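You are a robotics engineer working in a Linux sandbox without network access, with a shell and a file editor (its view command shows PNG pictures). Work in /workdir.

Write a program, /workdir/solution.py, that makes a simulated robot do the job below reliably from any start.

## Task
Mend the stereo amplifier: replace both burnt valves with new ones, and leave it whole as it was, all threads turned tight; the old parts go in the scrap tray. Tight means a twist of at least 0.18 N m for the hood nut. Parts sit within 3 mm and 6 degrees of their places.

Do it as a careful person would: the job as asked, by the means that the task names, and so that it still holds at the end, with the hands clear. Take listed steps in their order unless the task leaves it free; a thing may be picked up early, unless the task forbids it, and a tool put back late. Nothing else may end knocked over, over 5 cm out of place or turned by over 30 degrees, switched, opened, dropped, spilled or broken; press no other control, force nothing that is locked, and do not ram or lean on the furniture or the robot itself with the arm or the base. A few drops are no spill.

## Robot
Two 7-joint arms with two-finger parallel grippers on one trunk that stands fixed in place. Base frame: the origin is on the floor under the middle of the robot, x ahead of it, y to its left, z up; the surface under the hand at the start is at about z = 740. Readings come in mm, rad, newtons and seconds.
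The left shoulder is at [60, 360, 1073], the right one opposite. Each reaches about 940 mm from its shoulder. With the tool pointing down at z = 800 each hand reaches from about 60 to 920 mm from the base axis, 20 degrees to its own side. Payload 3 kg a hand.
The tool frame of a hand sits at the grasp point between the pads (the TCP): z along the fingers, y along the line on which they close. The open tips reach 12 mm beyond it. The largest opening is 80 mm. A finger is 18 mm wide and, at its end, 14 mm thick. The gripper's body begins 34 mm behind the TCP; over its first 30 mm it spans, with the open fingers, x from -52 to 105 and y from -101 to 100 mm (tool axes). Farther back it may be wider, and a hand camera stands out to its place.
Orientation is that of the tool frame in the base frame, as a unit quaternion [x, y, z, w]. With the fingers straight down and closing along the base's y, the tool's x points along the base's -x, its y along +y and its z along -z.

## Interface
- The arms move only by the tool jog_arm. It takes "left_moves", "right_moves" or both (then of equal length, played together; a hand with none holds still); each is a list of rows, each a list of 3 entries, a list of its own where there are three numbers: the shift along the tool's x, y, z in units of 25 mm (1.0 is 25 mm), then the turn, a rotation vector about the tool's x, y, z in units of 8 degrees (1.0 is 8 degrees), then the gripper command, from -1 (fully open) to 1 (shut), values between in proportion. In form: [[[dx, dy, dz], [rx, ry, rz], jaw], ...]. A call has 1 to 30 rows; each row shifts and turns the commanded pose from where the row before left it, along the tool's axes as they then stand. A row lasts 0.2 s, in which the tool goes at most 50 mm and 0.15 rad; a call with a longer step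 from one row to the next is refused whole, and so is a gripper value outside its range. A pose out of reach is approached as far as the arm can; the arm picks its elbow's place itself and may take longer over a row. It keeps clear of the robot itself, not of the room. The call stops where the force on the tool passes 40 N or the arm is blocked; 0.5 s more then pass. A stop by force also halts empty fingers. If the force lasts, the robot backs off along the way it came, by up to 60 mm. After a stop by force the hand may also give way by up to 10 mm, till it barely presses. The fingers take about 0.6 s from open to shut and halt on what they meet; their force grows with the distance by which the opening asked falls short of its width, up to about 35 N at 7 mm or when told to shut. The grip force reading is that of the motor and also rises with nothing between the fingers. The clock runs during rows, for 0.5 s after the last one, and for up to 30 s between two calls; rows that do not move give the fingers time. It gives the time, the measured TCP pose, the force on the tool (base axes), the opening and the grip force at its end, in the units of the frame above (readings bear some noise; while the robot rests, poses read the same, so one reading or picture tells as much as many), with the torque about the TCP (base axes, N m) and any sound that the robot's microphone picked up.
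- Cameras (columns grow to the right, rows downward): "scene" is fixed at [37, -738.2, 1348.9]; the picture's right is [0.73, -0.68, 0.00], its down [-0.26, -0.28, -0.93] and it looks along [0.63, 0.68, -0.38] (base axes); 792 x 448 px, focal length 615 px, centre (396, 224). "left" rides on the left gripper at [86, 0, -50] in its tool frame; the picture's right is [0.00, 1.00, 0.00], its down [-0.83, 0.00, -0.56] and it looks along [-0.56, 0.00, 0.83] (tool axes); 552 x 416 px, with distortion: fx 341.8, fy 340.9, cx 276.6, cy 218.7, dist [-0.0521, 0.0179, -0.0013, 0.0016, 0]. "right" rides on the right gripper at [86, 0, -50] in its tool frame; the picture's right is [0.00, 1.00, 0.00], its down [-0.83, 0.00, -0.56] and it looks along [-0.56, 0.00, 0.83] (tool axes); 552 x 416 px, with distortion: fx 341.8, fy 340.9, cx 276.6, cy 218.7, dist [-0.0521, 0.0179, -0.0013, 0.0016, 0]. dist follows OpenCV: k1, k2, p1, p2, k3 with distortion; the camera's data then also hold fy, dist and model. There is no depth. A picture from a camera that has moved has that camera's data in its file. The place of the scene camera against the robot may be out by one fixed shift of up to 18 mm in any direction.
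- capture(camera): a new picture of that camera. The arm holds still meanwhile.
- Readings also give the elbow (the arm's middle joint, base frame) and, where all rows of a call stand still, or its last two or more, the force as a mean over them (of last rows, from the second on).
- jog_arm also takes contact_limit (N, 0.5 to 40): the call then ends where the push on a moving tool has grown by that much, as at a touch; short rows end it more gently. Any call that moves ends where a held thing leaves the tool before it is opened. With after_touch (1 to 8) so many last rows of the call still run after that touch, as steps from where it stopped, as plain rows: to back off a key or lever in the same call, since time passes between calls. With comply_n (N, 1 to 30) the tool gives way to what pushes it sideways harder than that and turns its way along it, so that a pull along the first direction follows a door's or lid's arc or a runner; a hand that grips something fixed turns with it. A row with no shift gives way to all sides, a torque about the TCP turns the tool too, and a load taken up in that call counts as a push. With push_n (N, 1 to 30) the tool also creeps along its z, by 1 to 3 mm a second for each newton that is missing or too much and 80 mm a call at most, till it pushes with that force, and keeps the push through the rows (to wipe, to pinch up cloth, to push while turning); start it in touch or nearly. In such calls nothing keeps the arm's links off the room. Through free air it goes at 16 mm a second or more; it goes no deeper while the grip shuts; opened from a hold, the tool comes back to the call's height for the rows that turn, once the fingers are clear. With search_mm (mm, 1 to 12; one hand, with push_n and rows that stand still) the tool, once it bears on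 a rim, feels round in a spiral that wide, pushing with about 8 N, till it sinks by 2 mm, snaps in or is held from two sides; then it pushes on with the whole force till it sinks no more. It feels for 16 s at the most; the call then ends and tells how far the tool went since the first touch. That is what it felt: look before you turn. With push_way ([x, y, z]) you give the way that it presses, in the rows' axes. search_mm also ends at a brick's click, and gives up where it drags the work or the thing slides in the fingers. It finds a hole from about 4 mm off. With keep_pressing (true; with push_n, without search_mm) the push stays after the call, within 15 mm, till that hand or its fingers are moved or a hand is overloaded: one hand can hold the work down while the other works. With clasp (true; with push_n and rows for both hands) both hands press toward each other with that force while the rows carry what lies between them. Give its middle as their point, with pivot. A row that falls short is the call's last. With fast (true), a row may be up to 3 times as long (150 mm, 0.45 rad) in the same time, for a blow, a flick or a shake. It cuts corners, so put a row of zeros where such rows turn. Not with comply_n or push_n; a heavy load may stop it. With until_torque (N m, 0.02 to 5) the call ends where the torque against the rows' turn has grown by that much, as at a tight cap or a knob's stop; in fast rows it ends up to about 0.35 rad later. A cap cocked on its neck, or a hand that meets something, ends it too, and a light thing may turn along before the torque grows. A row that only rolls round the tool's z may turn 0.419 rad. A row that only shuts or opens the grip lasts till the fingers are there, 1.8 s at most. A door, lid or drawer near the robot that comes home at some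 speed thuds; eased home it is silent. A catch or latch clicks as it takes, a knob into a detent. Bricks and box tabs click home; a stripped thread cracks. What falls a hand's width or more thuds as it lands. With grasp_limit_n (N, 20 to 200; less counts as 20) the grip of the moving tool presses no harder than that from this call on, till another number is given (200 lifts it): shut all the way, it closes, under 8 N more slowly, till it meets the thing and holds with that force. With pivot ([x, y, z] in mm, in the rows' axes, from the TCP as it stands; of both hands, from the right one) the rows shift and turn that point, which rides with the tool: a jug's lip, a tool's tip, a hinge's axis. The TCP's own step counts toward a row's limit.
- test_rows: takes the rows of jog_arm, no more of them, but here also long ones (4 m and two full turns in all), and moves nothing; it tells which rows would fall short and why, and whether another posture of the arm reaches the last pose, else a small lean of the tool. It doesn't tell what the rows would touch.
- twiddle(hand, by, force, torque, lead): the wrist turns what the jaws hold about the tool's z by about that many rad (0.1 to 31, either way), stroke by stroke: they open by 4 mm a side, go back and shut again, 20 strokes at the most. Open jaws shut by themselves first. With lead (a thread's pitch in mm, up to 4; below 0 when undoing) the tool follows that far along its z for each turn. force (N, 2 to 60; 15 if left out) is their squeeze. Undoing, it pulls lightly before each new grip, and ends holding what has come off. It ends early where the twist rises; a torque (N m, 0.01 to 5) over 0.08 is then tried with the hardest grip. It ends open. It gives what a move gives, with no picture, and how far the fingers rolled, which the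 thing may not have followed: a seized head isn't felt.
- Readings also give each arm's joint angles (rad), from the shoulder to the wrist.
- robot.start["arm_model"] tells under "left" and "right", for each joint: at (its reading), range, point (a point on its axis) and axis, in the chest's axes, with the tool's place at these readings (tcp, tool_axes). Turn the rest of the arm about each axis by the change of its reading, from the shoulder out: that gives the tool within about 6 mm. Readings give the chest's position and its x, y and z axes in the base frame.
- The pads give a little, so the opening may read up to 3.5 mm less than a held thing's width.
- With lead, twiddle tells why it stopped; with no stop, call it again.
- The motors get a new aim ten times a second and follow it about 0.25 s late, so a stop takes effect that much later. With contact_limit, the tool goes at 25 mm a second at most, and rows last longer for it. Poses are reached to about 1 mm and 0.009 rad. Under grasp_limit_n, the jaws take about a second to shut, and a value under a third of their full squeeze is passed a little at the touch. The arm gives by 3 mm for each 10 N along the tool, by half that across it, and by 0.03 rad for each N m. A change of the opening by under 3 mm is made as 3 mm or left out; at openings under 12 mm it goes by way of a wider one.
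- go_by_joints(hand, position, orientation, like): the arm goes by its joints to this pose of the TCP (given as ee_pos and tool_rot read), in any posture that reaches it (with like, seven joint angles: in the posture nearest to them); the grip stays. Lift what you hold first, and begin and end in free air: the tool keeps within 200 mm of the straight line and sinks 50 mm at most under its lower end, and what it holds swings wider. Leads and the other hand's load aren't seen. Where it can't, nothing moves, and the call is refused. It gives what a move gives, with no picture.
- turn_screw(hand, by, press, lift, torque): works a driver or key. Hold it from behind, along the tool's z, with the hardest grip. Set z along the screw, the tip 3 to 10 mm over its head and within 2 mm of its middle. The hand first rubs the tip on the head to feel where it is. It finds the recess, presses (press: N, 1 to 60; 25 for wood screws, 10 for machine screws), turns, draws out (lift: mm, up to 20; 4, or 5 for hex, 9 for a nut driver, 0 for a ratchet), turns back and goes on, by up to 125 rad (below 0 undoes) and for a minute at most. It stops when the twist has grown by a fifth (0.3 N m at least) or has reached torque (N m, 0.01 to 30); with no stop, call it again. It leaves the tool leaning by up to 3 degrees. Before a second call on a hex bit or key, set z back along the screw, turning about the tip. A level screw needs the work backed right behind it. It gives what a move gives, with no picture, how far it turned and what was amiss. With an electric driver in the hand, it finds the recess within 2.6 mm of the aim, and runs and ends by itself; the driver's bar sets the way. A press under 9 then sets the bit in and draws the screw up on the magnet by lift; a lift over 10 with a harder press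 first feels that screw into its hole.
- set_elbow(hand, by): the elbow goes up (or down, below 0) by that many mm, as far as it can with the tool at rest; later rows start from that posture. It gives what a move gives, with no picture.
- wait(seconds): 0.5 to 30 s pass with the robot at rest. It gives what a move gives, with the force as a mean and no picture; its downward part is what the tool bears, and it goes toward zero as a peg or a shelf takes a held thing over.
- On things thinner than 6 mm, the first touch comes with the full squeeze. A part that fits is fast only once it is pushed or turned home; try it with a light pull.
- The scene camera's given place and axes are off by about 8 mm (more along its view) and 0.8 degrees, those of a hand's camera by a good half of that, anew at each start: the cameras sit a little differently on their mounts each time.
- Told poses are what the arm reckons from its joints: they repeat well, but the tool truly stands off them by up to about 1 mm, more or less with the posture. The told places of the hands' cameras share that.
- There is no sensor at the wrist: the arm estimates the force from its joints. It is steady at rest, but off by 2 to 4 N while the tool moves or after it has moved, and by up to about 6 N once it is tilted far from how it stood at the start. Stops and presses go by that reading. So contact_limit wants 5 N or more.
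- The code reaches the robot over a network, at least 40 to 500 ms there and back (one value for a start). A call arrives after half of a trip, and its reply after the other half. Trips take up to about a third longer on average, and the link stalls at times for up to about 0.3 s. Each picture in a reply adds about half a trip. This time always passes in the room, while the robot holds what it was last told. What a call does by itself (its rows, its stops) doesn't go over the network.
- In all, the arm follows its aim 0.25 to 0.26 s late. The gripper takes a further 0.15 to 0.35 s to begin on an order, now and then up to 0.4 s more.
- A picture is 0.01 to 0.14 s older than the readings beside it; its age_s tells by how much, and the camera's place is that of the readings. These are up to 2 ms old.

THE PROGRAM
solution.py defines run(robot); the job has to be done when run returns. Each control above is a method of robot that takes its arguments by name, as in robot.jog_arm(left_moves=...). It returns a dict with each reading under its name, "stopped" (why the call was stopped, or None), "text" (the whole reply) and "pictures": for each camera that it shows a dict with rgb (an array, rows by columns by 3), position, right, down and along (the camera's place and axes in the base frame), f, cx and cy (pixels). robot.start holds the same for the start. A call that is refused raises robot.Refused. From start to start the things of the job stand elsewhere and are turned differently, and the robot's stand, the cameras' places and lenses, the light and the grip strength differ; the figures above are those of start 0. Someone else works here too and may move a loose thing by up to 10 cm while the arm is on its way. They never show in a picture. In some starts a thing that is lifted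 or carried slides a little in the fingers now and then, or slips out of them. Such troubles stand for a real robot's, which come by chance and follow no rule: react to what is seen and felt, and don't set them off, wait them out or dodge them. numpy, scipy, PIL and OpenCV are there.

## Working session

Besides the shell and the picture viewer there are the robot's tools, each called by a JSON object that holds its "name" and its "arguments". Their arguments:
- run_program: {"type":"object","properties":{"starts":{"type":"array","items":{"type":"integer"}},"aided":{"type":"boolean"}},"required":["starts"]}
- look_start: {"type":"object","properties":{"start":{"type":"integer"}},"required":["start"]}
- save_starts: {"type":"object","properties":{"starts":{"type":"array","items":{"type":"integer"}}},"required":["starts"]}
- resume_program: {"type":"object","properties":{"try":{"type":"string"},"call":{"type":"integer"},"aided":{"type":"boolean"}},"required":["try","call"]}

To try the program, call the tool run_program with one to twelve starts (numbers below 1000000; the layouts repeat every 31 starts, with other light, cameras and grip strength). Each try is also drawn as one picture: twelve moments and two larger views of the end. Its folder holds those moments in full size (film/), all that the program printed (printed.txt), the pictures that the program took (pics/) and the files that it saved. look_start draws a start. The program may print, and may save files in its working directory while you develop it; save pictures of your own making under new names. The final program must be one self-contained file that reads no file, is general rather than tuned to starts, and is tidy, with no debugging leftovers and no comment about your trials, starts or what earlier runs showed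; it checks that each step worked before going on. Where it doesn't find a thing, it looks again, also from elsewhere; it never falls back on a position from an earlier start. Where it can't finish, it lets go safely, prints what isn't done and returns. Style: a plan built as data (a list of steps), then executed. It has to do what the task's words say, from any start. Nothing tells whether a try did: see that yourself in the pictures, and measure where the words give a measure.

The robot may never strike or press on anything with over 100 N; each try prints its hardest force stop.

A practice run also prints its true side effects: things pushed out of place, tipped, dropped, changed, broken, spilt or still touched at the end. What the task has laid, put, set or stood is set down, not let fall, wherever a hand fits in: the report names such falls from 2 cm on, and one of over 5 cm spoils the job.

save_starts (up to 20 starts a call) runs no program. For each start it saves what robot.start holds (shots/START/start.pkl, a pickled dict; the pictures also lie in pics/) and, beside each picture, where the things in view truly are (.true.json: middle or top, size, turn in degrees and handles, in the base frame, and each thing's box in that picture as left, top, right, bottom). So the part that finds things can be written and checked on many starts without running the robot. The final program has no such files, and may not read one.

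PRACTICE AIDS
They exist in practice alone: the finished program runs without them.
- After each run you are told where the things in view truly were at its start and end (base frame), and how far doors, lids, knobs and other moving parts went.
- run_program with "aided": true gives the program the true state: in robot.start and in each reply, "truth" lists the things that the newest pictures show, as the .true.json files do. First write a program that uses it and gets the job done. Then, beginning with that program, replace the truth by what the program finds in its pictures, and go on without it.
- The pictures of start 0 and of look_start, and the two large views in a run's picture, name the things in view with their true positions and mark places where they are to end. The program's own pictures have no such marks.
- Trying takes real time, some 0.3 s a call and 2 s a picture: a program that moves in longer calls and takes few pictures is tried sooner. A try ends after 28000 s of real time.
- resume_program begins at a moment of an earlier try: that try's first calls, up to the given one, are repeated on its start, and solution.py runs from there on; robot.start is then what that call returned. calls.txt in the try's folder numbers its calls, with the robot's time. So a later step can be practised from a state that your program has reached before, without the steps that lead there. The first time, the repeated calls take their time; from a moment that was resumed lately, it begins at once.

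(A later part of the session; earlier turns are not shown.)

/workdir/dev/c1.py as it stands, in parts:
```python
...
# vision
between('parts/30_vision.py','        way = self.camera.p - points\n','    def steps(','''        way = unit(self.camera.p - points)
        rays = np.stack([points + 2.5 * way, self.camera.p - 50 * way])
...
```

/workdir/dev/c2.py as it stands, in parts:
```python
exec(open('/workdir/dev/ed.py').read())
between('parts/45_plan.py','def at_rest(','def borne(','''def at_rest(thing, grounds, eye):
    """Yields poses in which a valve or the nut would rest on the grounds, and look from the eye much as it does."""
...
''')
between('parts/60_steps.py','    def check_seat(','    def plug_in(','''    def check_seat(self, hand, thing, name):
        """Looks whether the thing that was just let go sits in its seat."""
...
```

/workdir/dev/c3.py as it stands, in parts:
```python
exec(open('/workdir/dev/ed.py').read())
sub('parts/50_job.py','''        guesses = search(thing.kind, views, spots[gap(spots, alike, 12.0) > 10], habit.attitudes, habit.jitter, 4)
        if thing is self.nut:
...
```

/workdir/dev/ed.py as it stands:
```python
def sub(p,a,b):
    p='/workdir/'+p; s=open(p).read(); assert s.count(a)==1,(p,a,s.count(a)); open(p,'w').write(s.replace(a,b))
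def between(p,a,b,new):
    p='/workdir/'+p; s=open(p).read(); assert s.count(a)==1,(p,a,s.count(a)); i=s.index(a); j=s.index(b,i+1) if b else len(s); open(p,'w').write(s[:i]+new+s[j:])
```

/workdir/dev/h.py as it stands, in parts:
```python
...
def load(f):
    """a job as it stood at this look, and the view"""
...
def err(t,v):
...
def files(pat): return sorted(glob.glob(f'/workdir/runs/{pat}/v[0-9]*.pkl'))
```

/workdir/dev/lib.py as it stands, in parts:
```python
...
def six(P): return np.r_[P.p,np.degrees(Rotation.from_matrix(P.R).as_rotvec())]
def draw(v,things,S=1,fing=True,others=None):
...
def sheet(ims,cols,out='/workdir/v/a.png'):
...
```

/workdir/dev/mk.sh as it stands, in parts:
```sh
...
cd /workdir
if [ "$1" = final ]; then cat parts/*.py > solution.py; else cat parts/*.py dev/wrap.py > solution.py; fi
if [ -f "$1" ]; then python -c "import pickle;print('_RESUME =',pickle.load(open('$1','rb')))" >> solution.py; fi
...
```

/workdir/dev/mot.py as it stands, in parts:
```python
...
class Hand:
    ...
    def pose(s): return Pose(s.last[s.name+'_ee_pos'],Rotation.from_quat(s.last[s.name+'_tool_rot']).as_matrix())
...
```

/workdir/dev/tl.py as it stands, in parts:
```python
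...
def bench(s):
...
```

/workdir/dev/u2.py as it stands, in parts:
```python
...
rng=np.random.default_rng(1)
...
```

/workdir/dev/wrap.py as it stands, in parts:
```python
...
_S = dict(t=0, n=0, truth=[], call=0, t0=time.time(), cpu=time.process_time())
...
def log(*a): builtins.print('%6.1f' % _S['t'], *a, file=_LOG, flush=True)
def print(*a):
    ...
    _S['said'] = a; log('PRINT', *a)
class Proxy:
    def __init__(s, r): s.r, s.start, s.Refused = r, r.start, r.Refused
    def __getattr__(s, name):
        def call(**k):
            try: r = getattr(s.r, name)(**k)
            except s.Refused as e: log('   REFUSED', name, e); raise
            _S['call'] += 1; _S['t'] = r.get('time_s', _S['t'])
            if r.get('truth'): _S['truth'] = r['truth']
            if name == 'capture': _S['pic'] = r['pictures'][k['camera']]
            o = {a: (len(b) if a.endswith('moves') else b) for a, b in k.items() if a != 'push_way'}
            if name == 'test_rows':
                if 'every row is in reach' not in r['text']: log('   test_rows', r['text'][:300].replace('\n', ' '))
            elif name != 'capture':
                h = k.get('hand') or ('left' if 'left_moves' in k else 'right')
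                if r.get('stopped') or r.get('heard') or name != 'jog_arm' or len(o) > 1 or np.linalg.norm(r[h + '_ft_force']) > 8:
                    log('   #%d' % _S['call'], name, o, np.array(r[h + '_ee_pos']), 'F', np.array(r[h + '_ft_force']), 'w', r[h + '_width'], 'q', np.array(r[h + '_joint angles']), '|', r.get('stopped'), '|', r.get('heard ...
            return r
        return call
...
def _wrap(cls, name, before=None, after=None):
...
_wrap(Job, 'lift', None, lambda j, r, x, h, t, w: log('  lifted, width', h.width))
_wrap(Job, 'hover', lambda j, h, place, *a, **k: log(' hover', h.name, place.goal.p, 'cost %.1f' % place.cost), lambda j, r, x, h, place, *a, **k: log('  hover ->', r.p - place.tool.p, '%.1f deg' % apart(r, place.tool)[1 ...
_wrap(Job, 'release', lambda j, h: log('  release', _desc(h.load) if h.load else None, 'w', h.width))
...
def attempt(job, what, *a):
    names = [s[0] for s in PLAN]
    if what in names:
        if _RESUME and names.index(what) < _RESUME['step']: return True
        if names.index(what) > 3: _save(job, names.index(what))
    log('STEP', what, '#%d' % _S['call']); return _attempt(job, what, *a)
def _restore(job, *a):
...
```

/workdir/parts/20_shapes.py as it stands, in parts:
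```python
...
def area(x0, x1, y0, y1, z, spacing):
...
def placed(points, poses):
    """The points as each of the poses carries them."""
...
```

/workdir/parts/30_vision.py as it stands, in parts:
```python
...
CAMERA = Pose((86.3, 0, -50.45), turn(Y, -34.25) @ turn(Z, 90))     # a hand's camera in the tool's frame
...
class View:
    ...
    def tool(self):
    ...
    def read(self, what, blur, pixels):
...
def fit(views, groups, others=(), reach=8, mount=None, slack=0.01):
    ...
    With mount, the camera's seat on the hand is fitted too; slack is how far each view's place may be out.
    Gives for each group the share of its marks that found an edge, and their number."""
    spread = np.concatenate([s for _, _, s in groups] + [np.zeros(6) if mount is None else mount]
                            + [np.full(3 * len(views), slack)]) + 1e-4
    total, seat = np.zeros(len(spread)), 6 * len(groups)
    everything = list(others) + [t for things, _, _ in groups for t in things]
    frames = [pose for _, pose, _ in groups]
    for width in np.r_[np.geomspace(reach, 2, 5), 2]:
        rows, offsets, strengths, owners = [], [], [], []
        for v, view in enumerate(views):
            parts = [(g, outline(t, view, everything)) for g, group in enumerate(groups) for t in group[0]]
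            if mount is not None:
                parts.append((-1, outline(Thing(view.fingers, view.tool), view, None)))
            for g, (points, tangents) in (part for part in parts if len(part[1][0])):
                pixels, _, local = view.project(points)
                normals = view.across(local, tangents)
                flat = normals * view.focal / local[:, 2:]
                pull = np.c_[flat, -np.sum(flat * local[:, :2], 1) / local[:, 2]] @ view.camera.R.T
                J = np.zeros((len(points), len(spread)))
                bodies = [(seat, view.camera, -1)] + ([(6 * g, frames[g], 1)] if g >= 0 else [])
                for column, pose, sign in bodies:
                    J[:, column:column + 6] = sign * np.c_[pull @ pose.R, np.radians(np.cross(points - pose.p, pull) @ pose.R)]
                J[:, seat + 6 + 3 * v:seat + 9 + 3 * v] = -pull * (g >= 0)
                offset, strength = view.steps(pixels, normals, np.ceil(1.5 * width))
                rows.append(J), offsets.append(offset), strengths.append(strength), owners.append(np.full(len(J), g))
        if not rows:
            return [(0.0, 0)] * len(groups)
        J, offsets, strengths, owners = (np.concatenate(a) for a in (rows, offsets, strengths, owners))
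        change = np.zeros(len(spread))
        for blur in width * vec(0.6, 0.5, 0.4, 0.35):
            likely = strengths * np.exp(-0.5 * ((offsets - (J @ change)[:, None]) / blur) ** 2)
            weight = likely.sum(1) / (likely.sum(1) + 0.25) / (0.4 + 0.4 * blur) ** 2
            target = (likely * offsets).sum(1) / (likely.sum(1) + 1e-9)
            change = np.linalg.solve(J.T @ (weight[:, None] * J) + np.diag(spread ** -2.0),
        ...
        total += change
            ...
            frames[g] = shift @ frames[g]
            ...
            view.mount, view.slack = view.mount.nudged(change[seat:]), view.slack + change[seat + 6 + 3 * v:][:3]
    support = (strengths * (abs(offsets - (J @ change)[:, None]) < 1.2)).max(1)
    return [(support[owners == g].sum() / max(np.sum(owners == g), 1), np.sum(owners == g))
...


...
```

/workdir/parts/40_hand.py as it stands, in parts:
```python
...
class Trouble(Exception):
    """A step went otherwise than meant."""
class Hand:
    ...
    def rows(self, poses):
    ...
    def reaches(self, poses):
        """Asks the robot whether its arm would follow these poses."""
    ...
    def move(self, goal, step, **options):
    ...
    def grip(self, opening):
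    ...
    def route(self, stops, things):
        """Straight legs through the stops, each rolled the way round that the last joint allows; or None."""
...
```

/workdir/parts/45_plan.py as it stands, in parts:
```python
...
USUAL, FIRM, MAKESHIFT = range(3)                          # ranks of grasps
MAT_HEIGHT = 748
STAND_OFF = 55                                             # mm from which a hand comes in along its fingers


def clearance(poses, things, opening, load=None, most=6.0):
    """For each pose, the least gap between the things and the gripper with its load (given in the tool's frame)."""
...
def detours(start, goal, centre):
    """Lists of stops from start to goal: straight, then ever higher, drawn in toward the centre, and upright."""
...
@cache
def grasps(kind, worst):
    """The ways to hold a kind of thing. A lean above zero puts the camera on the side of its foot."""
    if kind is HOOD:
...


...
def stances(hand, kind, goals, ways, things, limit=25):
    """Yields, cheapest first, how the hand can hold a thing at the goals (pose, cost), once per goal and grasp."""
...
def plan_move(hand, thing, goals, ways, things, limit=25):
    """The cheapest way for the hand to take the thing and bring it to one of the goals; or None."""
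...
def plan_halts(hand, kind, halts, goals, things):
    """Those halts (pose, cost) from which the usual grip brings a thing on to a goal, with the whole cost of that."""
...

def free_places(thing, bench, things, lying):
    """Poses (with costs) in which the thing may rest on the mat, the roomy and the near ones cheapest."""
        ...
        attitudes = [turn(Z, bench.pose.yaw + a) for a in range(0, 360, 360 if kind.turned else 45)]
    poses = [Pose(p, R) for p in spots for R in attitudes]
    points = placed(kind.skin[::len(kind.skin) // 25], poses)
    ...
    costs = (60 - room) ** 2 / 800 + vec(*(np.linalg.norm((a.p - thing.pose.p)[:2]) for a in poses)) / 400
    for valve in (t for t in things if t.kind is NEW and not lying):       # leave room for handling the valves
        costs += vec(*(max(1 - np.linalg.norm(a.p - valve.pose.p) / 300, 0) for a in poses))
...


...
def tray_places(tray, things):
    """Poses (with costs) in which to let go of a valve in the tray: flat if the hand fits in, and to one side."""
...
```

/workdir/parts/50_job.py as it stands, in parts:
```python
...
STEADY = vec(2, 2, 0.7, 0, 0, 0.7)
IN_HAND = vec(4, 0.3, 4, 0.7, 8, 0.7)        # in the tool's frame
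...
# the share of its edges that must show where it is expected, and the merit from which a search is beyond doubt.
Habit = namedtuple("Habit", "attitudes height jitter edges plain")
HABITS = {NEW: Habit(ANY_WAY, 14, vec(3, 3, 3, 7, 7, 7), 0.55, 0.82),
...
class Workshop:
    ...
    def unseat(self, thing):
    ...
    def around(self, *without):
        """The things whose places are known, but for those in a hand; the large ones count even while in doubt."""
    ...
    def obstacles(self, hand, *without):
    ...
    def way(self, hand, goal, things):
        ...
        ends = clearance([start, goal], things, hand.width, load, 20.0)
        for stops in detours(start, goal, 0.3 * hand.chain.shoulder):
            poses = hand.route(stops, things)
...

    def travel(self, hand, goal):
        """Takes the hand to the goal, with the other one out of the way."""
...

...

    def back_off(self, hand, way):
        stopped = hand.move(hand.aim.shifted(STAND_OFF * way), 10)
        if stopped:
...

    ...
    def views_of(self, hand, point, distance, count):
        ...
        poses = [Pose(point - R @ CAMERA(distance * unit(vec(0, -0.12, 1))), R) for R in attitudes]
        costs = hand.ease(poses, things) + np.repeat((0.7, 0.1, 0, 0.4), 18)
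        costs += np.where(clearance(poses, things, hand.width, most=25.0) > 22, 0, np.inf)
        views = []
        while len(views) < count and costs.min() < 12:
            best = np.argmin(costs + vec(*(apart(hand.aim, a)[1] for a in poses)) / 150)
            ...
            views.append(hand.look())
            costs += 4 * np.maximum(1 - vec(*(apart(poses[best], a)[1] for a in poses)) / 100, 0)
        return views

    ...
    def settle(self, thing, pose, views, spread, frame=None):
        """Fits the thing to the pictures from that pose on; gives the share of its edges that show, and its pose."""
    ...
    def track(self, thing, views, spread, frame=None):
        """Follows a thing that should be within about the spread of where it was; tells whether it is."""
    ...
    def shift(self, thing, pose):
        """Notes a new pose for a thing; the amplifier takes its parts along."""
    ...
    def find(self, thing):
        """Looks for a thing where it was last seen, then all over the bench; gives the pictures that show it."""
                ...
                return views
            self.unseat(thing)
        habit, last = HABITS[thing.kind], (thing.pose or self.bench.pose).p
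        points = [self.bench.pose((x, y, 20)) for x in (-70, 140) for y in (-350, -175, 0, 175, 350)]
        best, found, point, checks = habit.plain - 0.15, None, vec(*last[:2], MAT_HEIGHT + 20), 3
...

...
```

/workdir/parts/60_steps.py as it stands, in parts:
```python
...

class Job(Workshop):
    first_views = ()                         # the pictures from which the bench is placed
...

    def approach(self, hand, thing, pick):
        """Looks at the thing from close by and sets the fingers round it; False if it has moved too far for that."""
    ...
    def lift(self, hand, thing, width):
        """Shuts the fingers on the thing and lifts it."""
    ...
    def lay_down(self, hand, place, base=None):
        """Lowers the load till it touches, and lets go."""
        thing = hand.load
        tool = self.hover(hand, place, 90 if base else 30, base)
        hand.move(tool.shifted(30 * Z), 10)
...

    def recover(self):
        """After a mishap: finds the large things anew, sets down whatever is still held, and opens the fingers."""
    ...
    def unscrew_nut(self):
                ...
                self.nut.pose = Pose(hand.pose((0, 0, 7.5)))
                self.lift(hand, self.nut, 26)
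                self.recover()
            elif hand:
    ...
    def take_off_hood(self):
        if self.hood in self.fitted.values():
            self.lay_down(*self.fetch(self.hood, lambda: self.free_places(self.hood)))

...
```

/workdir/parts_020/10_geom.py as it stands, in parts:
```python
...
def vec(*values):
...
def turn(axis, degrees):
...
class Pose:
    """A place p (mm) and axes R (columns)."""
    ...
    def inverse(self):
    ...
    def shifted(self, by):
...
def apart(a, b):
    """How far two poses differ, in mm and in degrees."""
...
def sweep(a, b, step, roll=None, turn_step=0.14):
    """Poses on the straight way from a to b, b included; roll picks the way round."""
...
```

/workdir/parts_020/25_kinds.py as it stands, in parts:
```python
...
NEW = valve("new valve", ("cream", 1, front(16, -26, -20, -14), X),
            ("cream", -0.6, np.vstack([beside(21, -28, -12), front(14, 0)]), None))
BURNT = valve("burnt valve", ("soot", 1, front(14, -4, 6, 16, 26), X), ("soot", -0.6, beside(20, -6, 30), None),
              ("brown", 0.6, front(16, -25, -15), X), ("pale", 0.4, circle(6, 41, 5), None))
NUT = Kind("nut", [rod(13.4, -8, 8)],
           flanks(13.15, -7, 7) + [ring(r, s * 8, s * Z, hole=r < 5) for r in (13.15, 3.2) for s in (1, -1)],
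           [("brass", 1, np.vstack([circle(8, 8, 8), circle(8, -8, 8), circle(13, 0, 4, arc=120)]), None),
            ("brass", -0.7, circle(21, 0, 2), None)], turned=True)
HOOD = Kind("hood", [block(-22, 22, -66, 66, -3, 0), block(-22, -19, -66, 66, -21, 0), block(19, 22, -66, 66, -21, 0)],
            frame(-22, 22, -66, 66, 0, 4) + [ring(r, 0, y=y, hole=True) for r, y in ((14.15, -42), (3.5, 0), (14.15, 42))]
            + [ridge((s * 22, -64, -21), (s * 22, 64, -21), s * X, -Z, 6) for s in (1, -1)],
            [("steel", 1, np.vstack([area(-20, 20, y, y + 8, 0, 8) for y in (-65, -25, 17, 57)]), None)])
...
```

View /workdir/v/a.png

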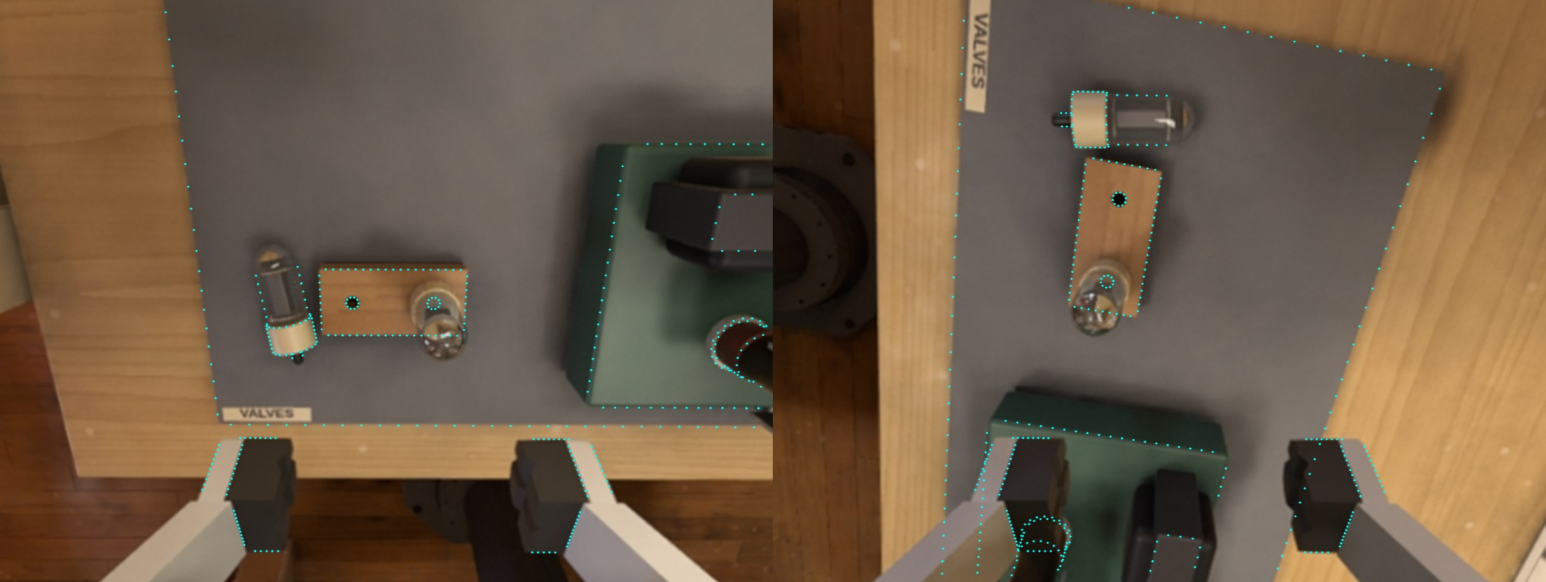

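```bash
cd /workdir; cat > dev/c4.py <<'E'
exec(open('/workdir/dev/ed.py').read())
sub('parts/45_plan.py','''STAND_OFF = 55                                             # mm from which a hand comes in along its fingers
''','''STAND_OFF = 55                                             # mm from which a hand comes in along its fingers
LIFT = 44                                                  # mm at which things are carried: just over the tray's rim
''')
sub('parts/45_plan.py','''@cache
def grasps(''','''def staircases(stops):
    """Other lists of stops between the same ends, which keep to the lower one's height; the lowest first."""
    order = 1 if stops[0].p[2] < stops[-1].p[2] else -1
    (low, *_, high), top = stops[::order], max(a.p[2] for a in stops)
    if top > low.p[2] + 30:
        for corner in sweep(high, low, 35, turn_step=0.5)[:-1]:
            steps = [Pose((*a.p[:2], z), a.R) for a, z in ((corner, low.p[2]), (corner, top), (high, top))]
            yield [low, *steps, high][::order]


@cache
def grasps(''')
between('parts/45_plan.py','def free_places(','    poses = [Pose(p, R) for p in spots','''def free_places(thing, bench, things, tilt):
    """Poses (with costs) in which to let go of the thing on the mat, so tilted; the roomy and near ones cheapest."""
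    kind = thing.kind
    attitudes = [turn(Z, bench.pose.yaw + a) @ turn(X, tilt) for a in range(0, 360, 20 if tilt else 45)]
    attitudes = attitudes[:1] if kind.turned and not tilt else attitudes
    spots = bench.pose(area(-128, 128, -376, 376, -np.min(kind.skin @ attitudes[0][2]), 16))
''')
sub('parts/45_plan.py','if t.kind is NEW and not lying): ','if t.kind is NEW and not tilt):  ')
sub('parts/50_job.py','''Habit = namedtuple("Habit", "attitudes height jitter edges plain")''','''Habit = namedtuple("Habit", "attitudes height jitter edges plain")''')
between('parts/50_job.py','        for stops in detours(start','    def travel(','''
        def checked(stops):
            poses = hand.route(stops, things)
            if poses:
                from_ends = np.linalg.norm(np.array([a.p for a in poses])[:, None] - [start.p, goal.p], axis=2)
                need = np.minimum((ends + 0.15 * from_ends).min(1) - 2, 18)
                if (clearance(poses, things, hand.width, load, 20.0) > need).all() and hand.reaches(poses):
                    return poses
            return None

        for stops in detours(start, goal, 0.3 * hand.chain.shoulder):
            poses = checked(stops)
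            if poses:
                return next(filter(None, map(checked, staircases(stops) if load else [])), poses)
        return None

''')
sub('parts/50_job.py','''    def back_off(self, hand, way):
        stopped = hand.move(hand.aim.shifted(STAND_OFF * way), 10)''','''    def back_off(self, hand, way, by=STAND_OFF):
        stopped = hand.move(hand.aim.shifted(by * way), 10)''')
sub('parts/50_job.py','np.repeat((0.7, 0.1, 0, 0.4), 18)','np.repeat((0.6, 0, 0.4, 1), 18)')
sub('parts/50_job.py','''            costs += 4 * np.maximum(1 - vec(*(apart(poses[best], a)[1] for a in poses)) / 100, 0)
''','''            costs += 4 * np.maximum(1 - np.linalg.norm(eyes - eyes[best], axis=1) / (0.8 * distance), 0)
''')
sub('parts/50_job.py','''        views = []
        while len(views)''','''        views, eyes = [], placed(CAMERA.p[None], poses)[:, 0]
        while len(views)''')
between('parts/60_steps.py','    def free_places(','    def approach(','''    def free_places(self, thing, tilt):
        return free_places(thing, self.bench, self.around(thing), tilt)

    def plan_halt(self, thing, goals):
        """A move to a place on the mat from which the thing can be taken on to a goal; failing that, to any."""
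        hands = [h for h in self.hands
                 if plan_move(h, thing, [(thing.pose, 0)], grasps(thing.kind, MAKESHIFT), self.obstacles(h, thing))]
        for tilt in TILTS[thing.kind] if hands else ():
            places, plans = self.free_places(thing, tilt), []
            for hand in hands if tilt == TILTS[thing.kind][0] else ():
                near = [(a, cost) for a, cost in places if np.linalg.norm((a.p - hand.chain.shoulder)[:2]) < 790]
                halts = sum((plan_halts(h, thing.kind, near, goals, self.obstacles(h, thing)) for h in self.hands), [])
                plans.append(self.plan(thing, halts, MAKESHIFT, hands=[hand]))
            plan = min(filter(None, plans), key=lambda plan: plan.cost, default=None)
            plan = plan or self.plan(thing, places, MAKESHIFT, hands=hands)
            if plan:
                return plan
        return None

''')
sub('parts/60_steps.py','''class Job(Workshop):''','''# Degrees from upright at which a kind may be let go on the mat, the best first; it then settles by itself.
TILTS = {NEW: (92, 70, 50), BURNT: (92, 70, 50), NUT: (0, 15, 30, 90, 105), HOOD: (0,)}


class Job(Workshop):''')
sub('parts/60_steps.py','''        self.unseat(thing)
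        self.back_off(hand, Z)
''','''        self.unseat(thing)
        self.back_off(hand, Z, LIFT)
''')
sub('parts/60_steps.py','place, 90 if base else 30, base)','place, LIFT + 4 if base else 30, base)')
between('parts/60_steps.py','    def recover(','    # -----','''    def set_aside(self, hand):
        """Puts down what the hand holds: a burnt valve in the tray, anything else on the mat."""
        thing = hand.load
        if thing.kind is BURNT:
            if not self.tray.known:
                self.find(self.tray)
            for place in stances(hand, BURNT, tray_places(self.tray, self.around()), [hand.hold], self.obstacles(hand)):
                return self.lay_down(hand, place, self.tray)
        for tilt in TILTS[thing.kind]:
            for place in stances(hand, thing.kind, self.free_places(thing, tilt), [hand.hold], self.obstacles(hand)):
                return self.lay_down(hand, place)
        raise Trouble(f"there is no place to put the {thing.kind.name}")

    def recover(self):
        """After a mishap: frees the hands, and finds the amplifier anew if its place is in doubt."""
        for hand in self.hands:
            hand.aim = hand.pose
            if hand.load:
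                hand.move(hand.aim.shifted(15 * Z), 8)
                self.set_aside(hand)
            elif hand.width < 20:
                hand.grip(40)
        if self.amp.pose and not self.amp.known:
            self.find(self.amp)

''')
sub('parts/60_steps.py','''                self.lift(hand, self.nut, 26)
                self.recover()''','''                self.lift(hand, self.nut, 26)
                self.set_aside(hand)''')
sub('parts/60_steps.py','lambda: self.free_places(self.hood)))','lambda: self.free_places(self.hood, 0)))')
# dev: drops of my own making, to practise the recovery
sub('dev/wrap.py','''            try: r = getattr(s.r, name)(**k)
''','''            drop = _chaos(k) if name == 'jog_arm' else None
            try: r = getattr(s.r, name)(**k)
''')
sub('dev/wrap.py','''            _S['call'] += 1;''','''            if drop: r['stopped'] = 'CHAOS: the held thing left the tool'
            _S['call'] += 1;''')
sub('dev/wrap.py','''class Proxy:''','''_CHAOS = {}
def _chaos(k):
    if _S.get('fuse') is None or 'push_n' in k: return
    name = 'left' if 'left_moves' in k else 'right'; hand = _S['job'].hands[name == 'right']; rows = k[name + '_moves']
    if not hand.load: _S['fuse'] = None; return
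    n = _S['fuse']; _S['fuse'] -= len(rows)
    if n >= len(rows): return
    _S['fuse'] = None; rows = [list(r) for r in rows[:n + 3]]
    for r in rows[n:]: r[2] = float(1 - min(hand.width + 12, 80) / 40)
    k[name + '_moves'] = rows + [[[0, 0, 0], [0, 0, 0], rows[-1][2]]] * min(3, 30 - len(rows)); k.pop('contact_limit', None)
    return True
def _light(job, r, x, h, t, w):
    key = (_S.get('step'), t.kind.name); rng = _S.setdefault('rng', np.random.default_rng(int(abs(job.amp.pose.p[:2]).sum() * 100)))
    _S['fuse'] = None
    if key not in _S and rng.random() < _CHAOS.get(t.kind.name, 0): _S[key] = 1; _S['fuse'] = int(rng.integers(0, 16)); log('  FUSE', _S['fuse'])
class Proxy:''')
sub('dev/wrap.py','''_wrap(Job, 'hover',''','''_wrap(Job, 'lift', None, _light)
_wrap(Job, 'hover',''')
sub('dev/wrap.py','''    log('STEP', what,''','''    _S['step'] = what; log('STEP', what,''')
E
python dev/c4.py; cat dev/p4.py; export OMP_NUM_THREADS=1; (python dev/u2.py '020_start8' > v/o1.txt & python dev/u2.py '020_start20' | head -14 > v/o2.txt; wait); cat v/o1.txt v/o2.txt | cut -c1-200
```

```text
__name__='x'
exec(open('/workdir/dev/p3.py').read())
class Refused(Exception): pass
Fake.Refused=Refused
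def follow(self,poses,**o):
    if 'contact_limit' in o and self.load and len(poses)>8: poses=poses[:-1]
    self.parked=False; self.aim=self.pose=poses[-1]; self.joints=self.chain.solve(poses[-1:])[0][0]; STAT['rows']+=len(poses)
    if 'contact_limit' in o and self.load and poses[-1].p[2]<poses[0].p[2] and self.load.kind is not NEW: pass
    self.width=self.opening if self.opening else {NUT:26,HOOD:44}.get(STAT['thing'].kind,28)
    if self.load: self.load.pose=self.pose@self.hold.tool.inverse()
    return ''
Hand.follow=follow; Hand.reaches=lambda s,p:True; Hand.look=lambda s:None
def tw(self,nut,by,**o):
    self.reply={'fingers rolled':0}; self.load=None
    return 'come off' if by<0 else 'torque asked'
Hand.twiddle=tw
def press(self,f,s): self.reply={'heard':'snap'}; self.follow([self.aim.shifted(-15*Z)])
Hand.press=press
def track(self,thing,views,spread,frame=None):
    if frame is None and thing.kind in(NEW,BURNT) and thing.pose.p[2]<790 and spread is RESTING and STAT.get('laid') is thing:
        thing.pose=swung(thing.pose,vec(*thing.pose.p[:2],768 if thing.kind is BURNT else 763.5),unit(thing.pose.axis*(1,1,0))); STAT['laid']=None
    elif frame is None and STAT.get('laid') is thing: thing.pose=thing.pose.shifted(1.5*Z); STAT['laid']=None
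    return True
Job.track=track
def review(self,p):
    n=len(self.views_over(p))
    if n<2: OUT.append(f'review {n}')
    for t in self.burnt.values():
        if not t.known: t.known=track(self,t,None,RESTING)
Job.review=review
def cal(self,h):
    if not h.calibrated:
        h.calibrated=True; n=len(self.views_of(h,self.amp.pose((0,0,90)),240,3))
        if n<3: OUT.append(f'cal {h.name} {n}')
Job.calibrate=cal
def cs(self,h,t,n): t.pose=self.seat(n); self.fitted[n]=t
Job.check_seat=cs
def cp(self,h,goal,things): OUT.append(f'POSTURE {h.name} {h.aim.p.round()} {goal.p.round()}'); h.aim=h.pose=Pose(vec(*goal.p[:2],1048),goal.R)
Job.change_posture=cp
_ap=Job.approach
def ap(self,h,t,pick):
    STAT['thing']=t; g=pick.grasp.tool; lean=np.degrees(np.arctan2(g.axis[0],-g.axis[2]))
    r=_ap(self,h,t,pick); OUT.append(f'{t.kind.name[:3]}:{h.name[0]}{lean:.0f}/{pick.cost:.1f}'+('' if r else '!')); return r
Job.approach=ap
_ld=Job.lay_down
def ld(self,h,place,base=None):
    STAT['laid']=h.load; OUT.append(f'>{self.amp.pose.inverse()(place.goal.p)[:2].round().astype(int).tolist()}{place.cost:.1f}'); _ld(self,h,place,base)
Job.lay_down=ld
for s in eval(sys.argv[1]):
    J=mkjob(s); OUT=[]; STAT={'rows':0}; t=time.time()
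    for side in(1,-1):
        n=len(J.views_over(J.bench.pose((0,260*side,10))))
        if n<2: OUT.append(f'survey {side} {n}')
    for step in PLAN[4:]:
        try: step[1](J,*step[2:])
        except Trouble as e: OUT.append(f'TROUBLE {step[0]}: {e}'); break
    print(s,STAT['rows'],'%.0fs'%(time.time()-t),*OUT,flush=True)
_start8/v025 | nut | prior 1.4  0.3 | ok  1.5  0.1 [0.79 0.83 0.82] | ok  2.2  0.3 [0.15 0.82 0.83] | ok  0.9  0.4 [0.79 0.83 0.82] | ok  1.9  0.5 [0.81 0.83 0.84]
_start8/v028 | hood | prior 0.4  0.0 | ok  1.1  0.2 [0.73 0.73 0.32] | ok  1.2  0.2 [0.40 0.73 0.51] | ok  1.2  0.2 [0.18 0.72 0.15] | ok  1.2  0.3 [0.49 0.72 0.28]
_start8/v031 | burnt | prior 1.5 -0.4 | ok  1.7 -0.8 [0.75 0.74 0.78] | ok  2.2 -0.7 [0.70 0.76 0.50] | ok  1.7 -0.7 [0.75 0.73 0.51] | ok  1.1  1.1 [0.35 0.74 0.52]
_start8/v035 | burnt | prior 1.5  0.2 | ok  0.7  1.8 [0.75 0.74 0.74] | ok  0.8  2.0 [0.73 0.73 0.49] | ok  0.7  1.8 [0.75 0.77 0.75] | ok  0.8  2.1 [0.26 0.75 0.45]
_start8/v039 | new v | prior 2.1 -3.9 | ok  1.6  0.4 [0.74 0.78 0.76] | ok  1.8  0.2 [0.46 0.50 0.77] | ok  1.7  0.4 [0.77 0.77 0.76] | ok  1.4  2.0 [0.42 0.76 0.42]
_start8/v040 | new v | prior 1.9 -0.8 | ok  0.3 -0.6 [0.75 0.74 0.46] | ok  0.4 -0.3 [0.76 0.77 0.74] | ok  0.3 -0.3 [0.74 0.77 0.44] | ok  0.3 -0.7 [0.74 0.76 0.44]
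_start8/v044 | new v | prior 0.7  0.1 | ok  1.3 -0.1 [0.58 0.70 0.31] | ok  1.3 -0.1 [0.56 0.70 0.26] | ok  1.3 -0.2 [0.22 0.71 0.69] | ok  2.2 -4.6 [0.66 0.70 0.28]
_start8/v047 | new v | prior 2.6 -0.8 | ok  2.2  0.2 [0.75 0.74 0.55] | ok  2.5  0.5 [0.76 0.73 0.52] | ok  3.2  1.7 [0.46 0.46 0.74] | ok  0.7 -0.2 [0.38 0.69 0.50]
_start8/v050 | hood | prior 1.1  0.2 | ok  0.9  0.2 [0.82 0.82 0.26] | ok  1.1  0.6 [0.33 0.83 0.16] | ok  1.1  0.3 [0.14 0.82 0.17] | ok  1.0  0.2 [0.21 0.82 0.28]
_start8/v053 | nut | prior 0.7  0.2 | ok  0.5  0.7 [0.74 0.80 0.77] | ok  1.0  0.8 [0.19 0.80 0.80] | ok  1.1  0.3 [0.72 0.78 0.78] | ok  1.1  1.4 [0.74 0.78 0.81]
start20/v014 | nut | prior 2.2  0.3 | ok  0.8  1.4 [0.86 0.86 0.87] | ok  0.8  1.5 [0.19 0.81 0.85] | ok  1.2  1.2 [0.86 0.85 0.85] | ok  0.8  1.4 [0.39 0.86 0.85]
start20/v017 | hood | prior 0.5  0.1 | ok  0.9  0.3 [0.74 0.26 0.12] | ok  1.0  0.5 [0.37 0.10 0.75] | BAD 4.9 10.0 [0.15 0.53 0.21] | BAD 5.2 15.0 [0.23 0.25 0.18]
start20/v020 | burnt | prior 5.8  0.7 | ok  2.5  0.0 [0.66 0.75 0.40] | ok  2.4  1.7 [0.68 0.72 0.39] | ok  4.0  1.7 [0.73 0.64 0.40] | ok  3.5  2.0 [0.35 0.71 0.38]
start20/v024 | burnt | prior 4.7 -1.0 | ok  6.5  1.8 [0.50 0.72 0.55] | ok  7.1  2.6 [0.51 0.70 0.54] | ok  6.9  2.3 [0.42 0.73 0.57] | ok  6.6  1.9 [0.37 0.75 0.49]
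start20/v030 | new v | prior 1.0  0.0 | ok  0.8 -1.2 [0.64 0.57 0.53] | BAD 4.0  0.0 [0.52 0.51 0.47] | ok  5.1 -14.4 [0.31 0.58 0.55] | BAD 7.2 15.0 [0.41 0.51 0.52]
start20/v033 | new v | prior 3.6 -2.0 | ok  2.1  0.4 [0.64 0.58 0.40] | ok  5.4  2.1 [0.64 0.63 0.40] | BAD 6.0  8.0 [0.45 0.63 0.45] | BAD 6.6 13.0 [0.32 0.39 0.40]
start20/v036 | new v | prior 2.0 -0.1 | ok  4.0 -1.5 [0.57 0.47 0.56] | ok  6.6 -13.8 [0.40 0.53 0.57] | BAD 8.5 -10.1 [0.31 0.48 0.54] | BAD 9.6 14.9 [0.48 0.57 0.56]
start20/v039 | new v | prior 1.3 -1.5 | ok  2.3  0.5 [0.70 0.65 0.34] | ok  1.8 -0.4 [0.35 0.75 0.63] | ok  1.9 -0.4 [0.27 0.78 0.36] | BAD 10.5 13.1 [0.31 0.41 0.41]
start20/v042 | hood | prior 1.0 -0.6 | ok  1.2 -0.3 [0.80 0.81 0.23] | ok  1.4 -0.3 [0.31 0.82 0.19] | ok  1.4 -0.3 [0.12 0.82 0.31] | ok  1.4 -0.3 [0.21 0.80 0.24]
start20/v043 | hood | prior 0.8  0.5 | ok  0.6  0.5 [0.80 0.81 0.38] | ok  0.6  0.5 [0.34 0.80 0.20] | ok  0.6  0.5 [0.06 0.81 0.25] | ok  0.6  0.5 [0.20 0.81 0.36]
start20/v044 | hood | prior 1.3 -0.6 | ok  1.7 -0.4 [0.77 0.78 0.30] | ok  1.7 -0.4 [0.33 0.76 0.30] | ok  1.7 -0.4 [0.12 0.75 0.30] | ok  1.7 -0.4 [0.34 0.77 0.79]
start20/v045 | hood | prior 1.3 -0.6 | ok  1.3 -0.5 [0.77 0.78 0.31] | ok  1.3 -0.5 [0.33 0.76 0.31] | ok  1.3 -0.4 [0.10 0.78 0.67] | ok  1.3 -0.4 [0.34 0.81 0.31]
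start20/v046 | hood | prior 1.5 -0.2 | ok  0.5 -0.3 [0.80 0.81 0.33] | ok  0.5 -0.3 [0.14 0.81 0.35] | ok  0.5 -0.3 [0.19 0.81 0.78] | ok  0.5 -0.4 [0.21 0.81 0.20]
start20/v047 | hood | prior 1.2 -0.2 | ok  0.5 -0.2 [0.72 0.72 0.21] | ok  0.5 -0.2 [0.25 0.71 0.11] | ok  0.5 -0.2 [0.10 0.71 0.23] | ok  0.5 -0.2 [0.24 0.72 0.28]Traceback (most recent call last):
  File "/workdir/dev/u2.py", line 16, in <module>
    print(v.name[-12:],t.kind.name[:5],'prior %.1f %4.1f'%(np.linalg.norm(e0[0]),e0[1]),*out,sep=' | ',flush=True)
    ~~~~~^^^^^^^^^^^^^^^^^^^^^^^^^^^^^^^^^^^^^^^^^^^^^^^^^^^^^^^^^^^^^^^^^^^^^^^^^^^^^^^^^^^^^^^^^^^^^^^^^^^^^^^^^
BrokenPipeError: [Errno 32] Broken pipe
Exception ignored on flushing sys.stdout:
BrokenPipeError: [Errno 32] Broken pipe
```

```bash
cd /workdir; cat > dev/w4.py <<'E'
exec(open('/workdir/dev/h.py').read())
ims=[]
for n in (24,30,33,36):
    J,v=load(f'/workdir/runs/020_start20/v{n:03d}.pkl'); t=J.hand.load
    p0=t.pose; print(n,'in tool',six(v.tool.inverse()@t.pose)[:3])
    for sp in (IN_HAND,vec(4,3,4,3,8,3)):
        t.pose=p0; s,P=J.settle(t,t.pose,[v],sp*.4,v.tool); t.pose=P; print('  ',round(s,2),six(v.tool.inverse()@t.pose)[:3],v.tool.inverse().R@t.pose.axis,err(t,v))
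    ims.append(draw(v,[t],2)[130:832,200:900])
sheet([cv2.resize(i,None,fx=.8,fy=.8,interpolation=cv2.INTER_AREA) for i in ims],2)
E
python dev/w4.py
```

```text
24 in tool [10.28 -0.37 23.31]
   0.5 [ 9.73 -0.31 21.78] [-0.44  0.   -0.9 ] (array([1.07, 5.  , 3.55]), np.float64(-4.747203914188589))
   0.49 [ 9.69 -0.25 21.94] [-0.45  0.01 -0.89] (array([1.01, 4.98, 3.39]), np.float64(-4.041053856640623))
30 in tool [21.01  0.29  0.3 ]
   0.64 [20.25  0.15  0.65] [ 1.   -0.   -0.02] (array([0.34, 0.06, 0.48]), np.float64(-1.1719442938158409))
   0.6 [20.63  0.06  0.59] [1.   0.01 0.02] (array([-0.05,  0.1 ,  0.53]), np.float64(0.94645576858521))
33 in tool [4.73 0.01 9.32]
   0.64 [ 3.53  0.   11.  ] [-0.67  0.   -0.74] (array([ 1.17, -1.13, -0.51]), np.float64(0.41634456214757787))
   0.63 [ 3.52 -0.01 11.04] [-0.68 -0.   -0.74] (array([ 1.17, -1.1 , -0.54]), np.float64(0.3444402462736922))
36 in tool [19.97 -1.33 14.44]
   0.57 [16.61 -0.33 16.43] [ 1.    0.01 -0.03] (array([ 0.27, -2.38, -0.23]), np.float64(-1.4548883985855525))
   0.71 [16.42 -0.11 16.46] [ 1.   -0.   -0.03] (array([ 0.45, -2.61, -0.26]), np.float64(-1.581074807758128))
```

View /workdir/v/a.png

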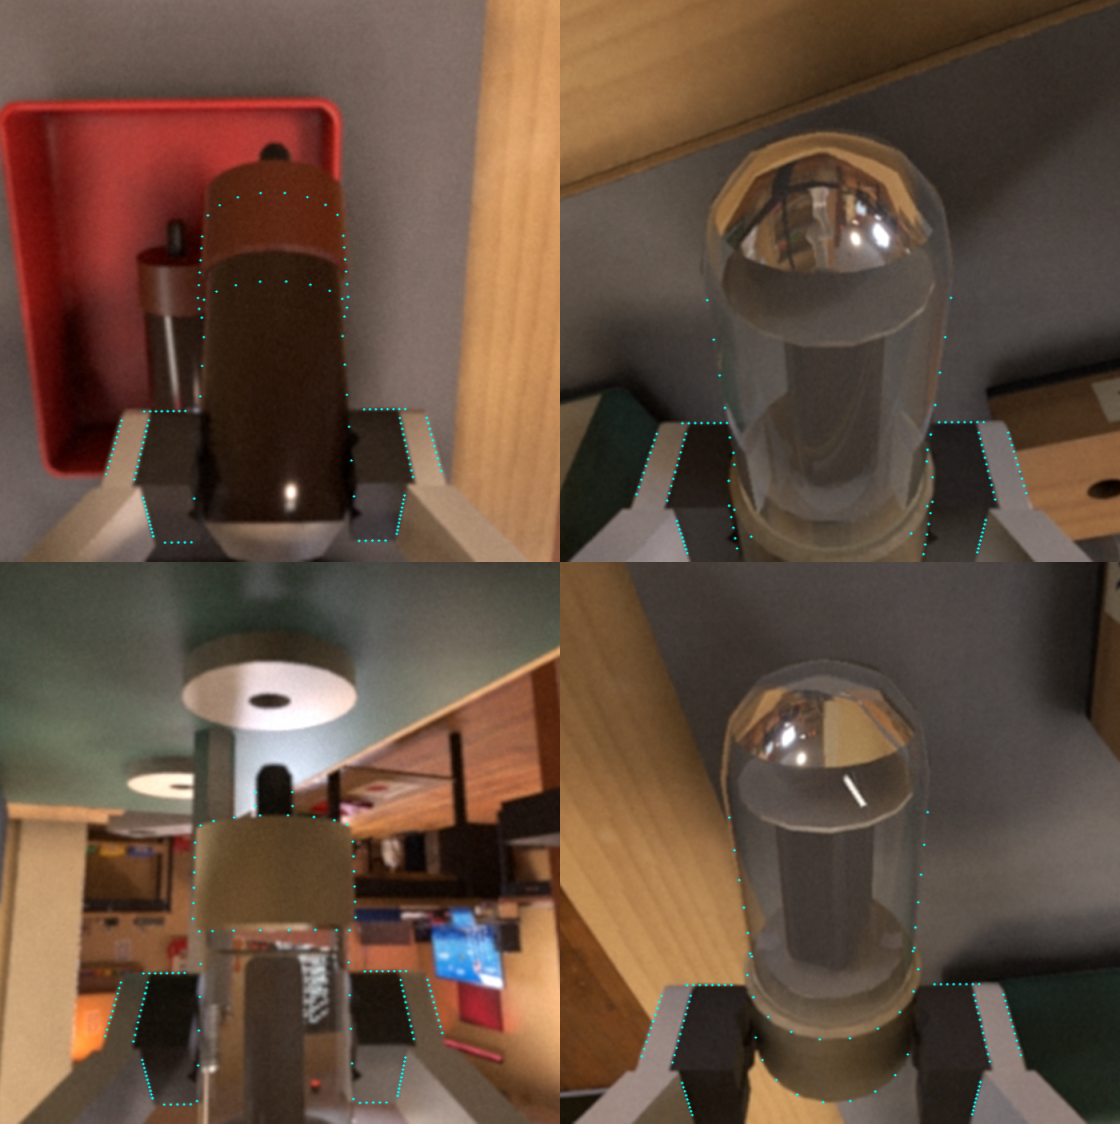

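```bash
cd /workdir; cat > dev/c5.py <<'E'
exec(open('/workdir/dev/ed.py').read())
sub('parts/30_vision.py','''        rows, offsets, strengths, owners = [], [], [], []
''','''        found = []
''')
sub('parts/30_vision.py','''                offset, strength = view.steps(pixels, normals, np.ceil(1.5 * width))
                rows.append(J), offsets.append(offset), strengths.append(strength), owners.append(np.full(len(J), g))
        if not rows:
            return [(0.0, 0)] * len(groups)
        J, offsets, strengths, owners = (np.concatenate(a) for a in (rows, offsets, strengths, owners))
''','''                play = np.maximum(0.4 * view.focal[0] / local[:, 2:], 1.2)         # pixels that a mark may be off
                found.append((J, *view.steps(pixels, normals, np.ceil(1.5 * width)), play, np.full(len(J), g)))
        if not found:
            return [(0.0, 0)] * (len(groups) + (mount is not None))
        J, offsets, strengths, play, owners = map(np.concatenate, zip(*found))
''')
sub('parts/30_vision.py','[:, None]) < 1.2)).max(1)','[:, None]) < play)).max(1)')
E
python dev/c5.py; cat > dev/u5.py <<'E'
# amplifier check at approach/hover looks: true and displaced
exec(open('/workdir/dev/h.py').read())
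rng=np.random.default_rng(0); T=[];F=[]
for f in files(sys.argv[1]):
    J,v=load(f)
    if not J.amp.known or np.linalg.norm(v.tool.p-J.amp.pose((0,0,130)))>110: continue
    t=J.hand.load
    if t: J.track(t,[v],IN_HAND,v.tool)
    P=J.amp.pose; s=J.settle(J.amp,P,[v],STEADY)[0]; o=[]
    for d in (8,15,30,60):
        a=rng.uniform(0,7); J.shift(J.amp,P.shifted(d*vec(np.cos(a),np.sin(a),0))); r=J.settle(J.amp,J.amp.pose,[v],STEADY)
        if apart(r[1],P)[0]>4: o.append(r[0])
    T.append(s); F+=o
    if s<.6 or max(o+[0])>.4: print(v.name[-12:],t and t.kind.name,'%.2f'%s,np.round(o,2),flush=True)
print('true',np.sort(T)[:8],np.median(T),'false',np.sort(F)[-8:],np.median(F))
E
export OMP_NUM_THREADS=1; (python dev/u5.py '020_start[048]' > v/o1.txt & python dev/u5.py '020_start[12]?' > v/o2.txt; wait); cat v/o1.txt v/o2.txt
```

```text
_start0/v032 None 0.76 [0.52 0.38 0.28]
_start0/v040 hood 0.56 [0.17 0.11 0.18 0.1 ]
_start4/v016 None 0.89 [0.21 0.44 0.13 0.14]
_start4/v036 None 0.63 [0.44 0.14 0.23 0.21]
_start4/v041 nut 0.77 [0.46 0.11 0.22 0.14]
_start8/v024 None 0.86 [0.41 0.35 0.17 0.31]
_start8/v030 None 0.62 [0.5  0.25 0.22 0.24]
_start8/v050 hood 0.55 [0.28 0.1  0.18 0.13]
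_start8/v051 None 0.76 [0.51 0.17 0.17 0.15]
true [0.55 0.56 0.6  0.62 0.63 0.63 0.7  0.7 ] 0.8037431792436789 false [0.4  0.41 0.44 0.44 0.46 0.5  0.51 0.52] 0.18424204643198985
start18/v008 None 0.90 [0.42 0.19 0.17 0.18]
start18/v013 None 0.54 [0.27 0.17 0.12 0.18]
start18/v037 None 0.60 [0.44 0.22 0.13 0.14]
start18/v042 nut 0.90 [0.5  0.11 0.16 0.09]
start20/v012 None 0.52 [0.15 0.14 0.13 0.15]
start20/v013 None 0.53 [0.18 0.12 0.15 0.07]
start20/v016 None 0.46 [0.31 0.1  0.13 0.14]
start20/v019 None 0.57 [0.32 0.24 0.24]
start20/v042 hood 0.51 [0.31 0.13 0.22 0.09]
start20/v058 hood 0.51 [0.2  0.15 0.24 0.14]
start20/v084 hood 0.54 [0.37 0.07 0.12 0.13]
start26/v013 None 0.89 [0.43 0.39 0.21 0.29]
start26/v032 None 0.72 [0.55 0.33 0.17 0.13]
start26/v036 None 0.80 [0.73 0.32 0.26]
start26/v038 hood 0.58 [0.21 0.19 0.17 0.09]
start26/v044 None 0.90 [0.42 0.15 0.18 0.19]
true [0.46 0.51 0.51 0.52 0.53 0.54 0.54 0.57] 0.7679315325857579 false [0.4  0.42 0.42 0.43 0.44 0.5  0.55 0.73] 0.18939195841413625
```

```bash
cd /workdir; cat > dev/w5.py <<'E'
exec(open('/workdir/dev/h.py').read())
ims=[]
for r,n in ((20,16),(20,42),(8,50),(18,13)):
    J,v=load(f'/workdir/runs/020_start{r}/v{n:03d}.pkl'); t=J.hand.load
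    if t: J.track(t,[v],IN_HAND,v.tool)
    s,P=J.settle(J.amp,J.amp.pose,[v],STEADY); J.shift(J.amp,P); print(s)
    ims.append(draw(v,[t for t in J.things if t.known],2))
sheet([cv2.resize(i,None,fx=.7,fy=.7,interpolation=cv2.INTER_AREA) for i in ims],2)
E
python dev/w5.py
```

```text
0.458691846143018
0.5072814048604762
0.5463799917569725
0.5421524705557988
```

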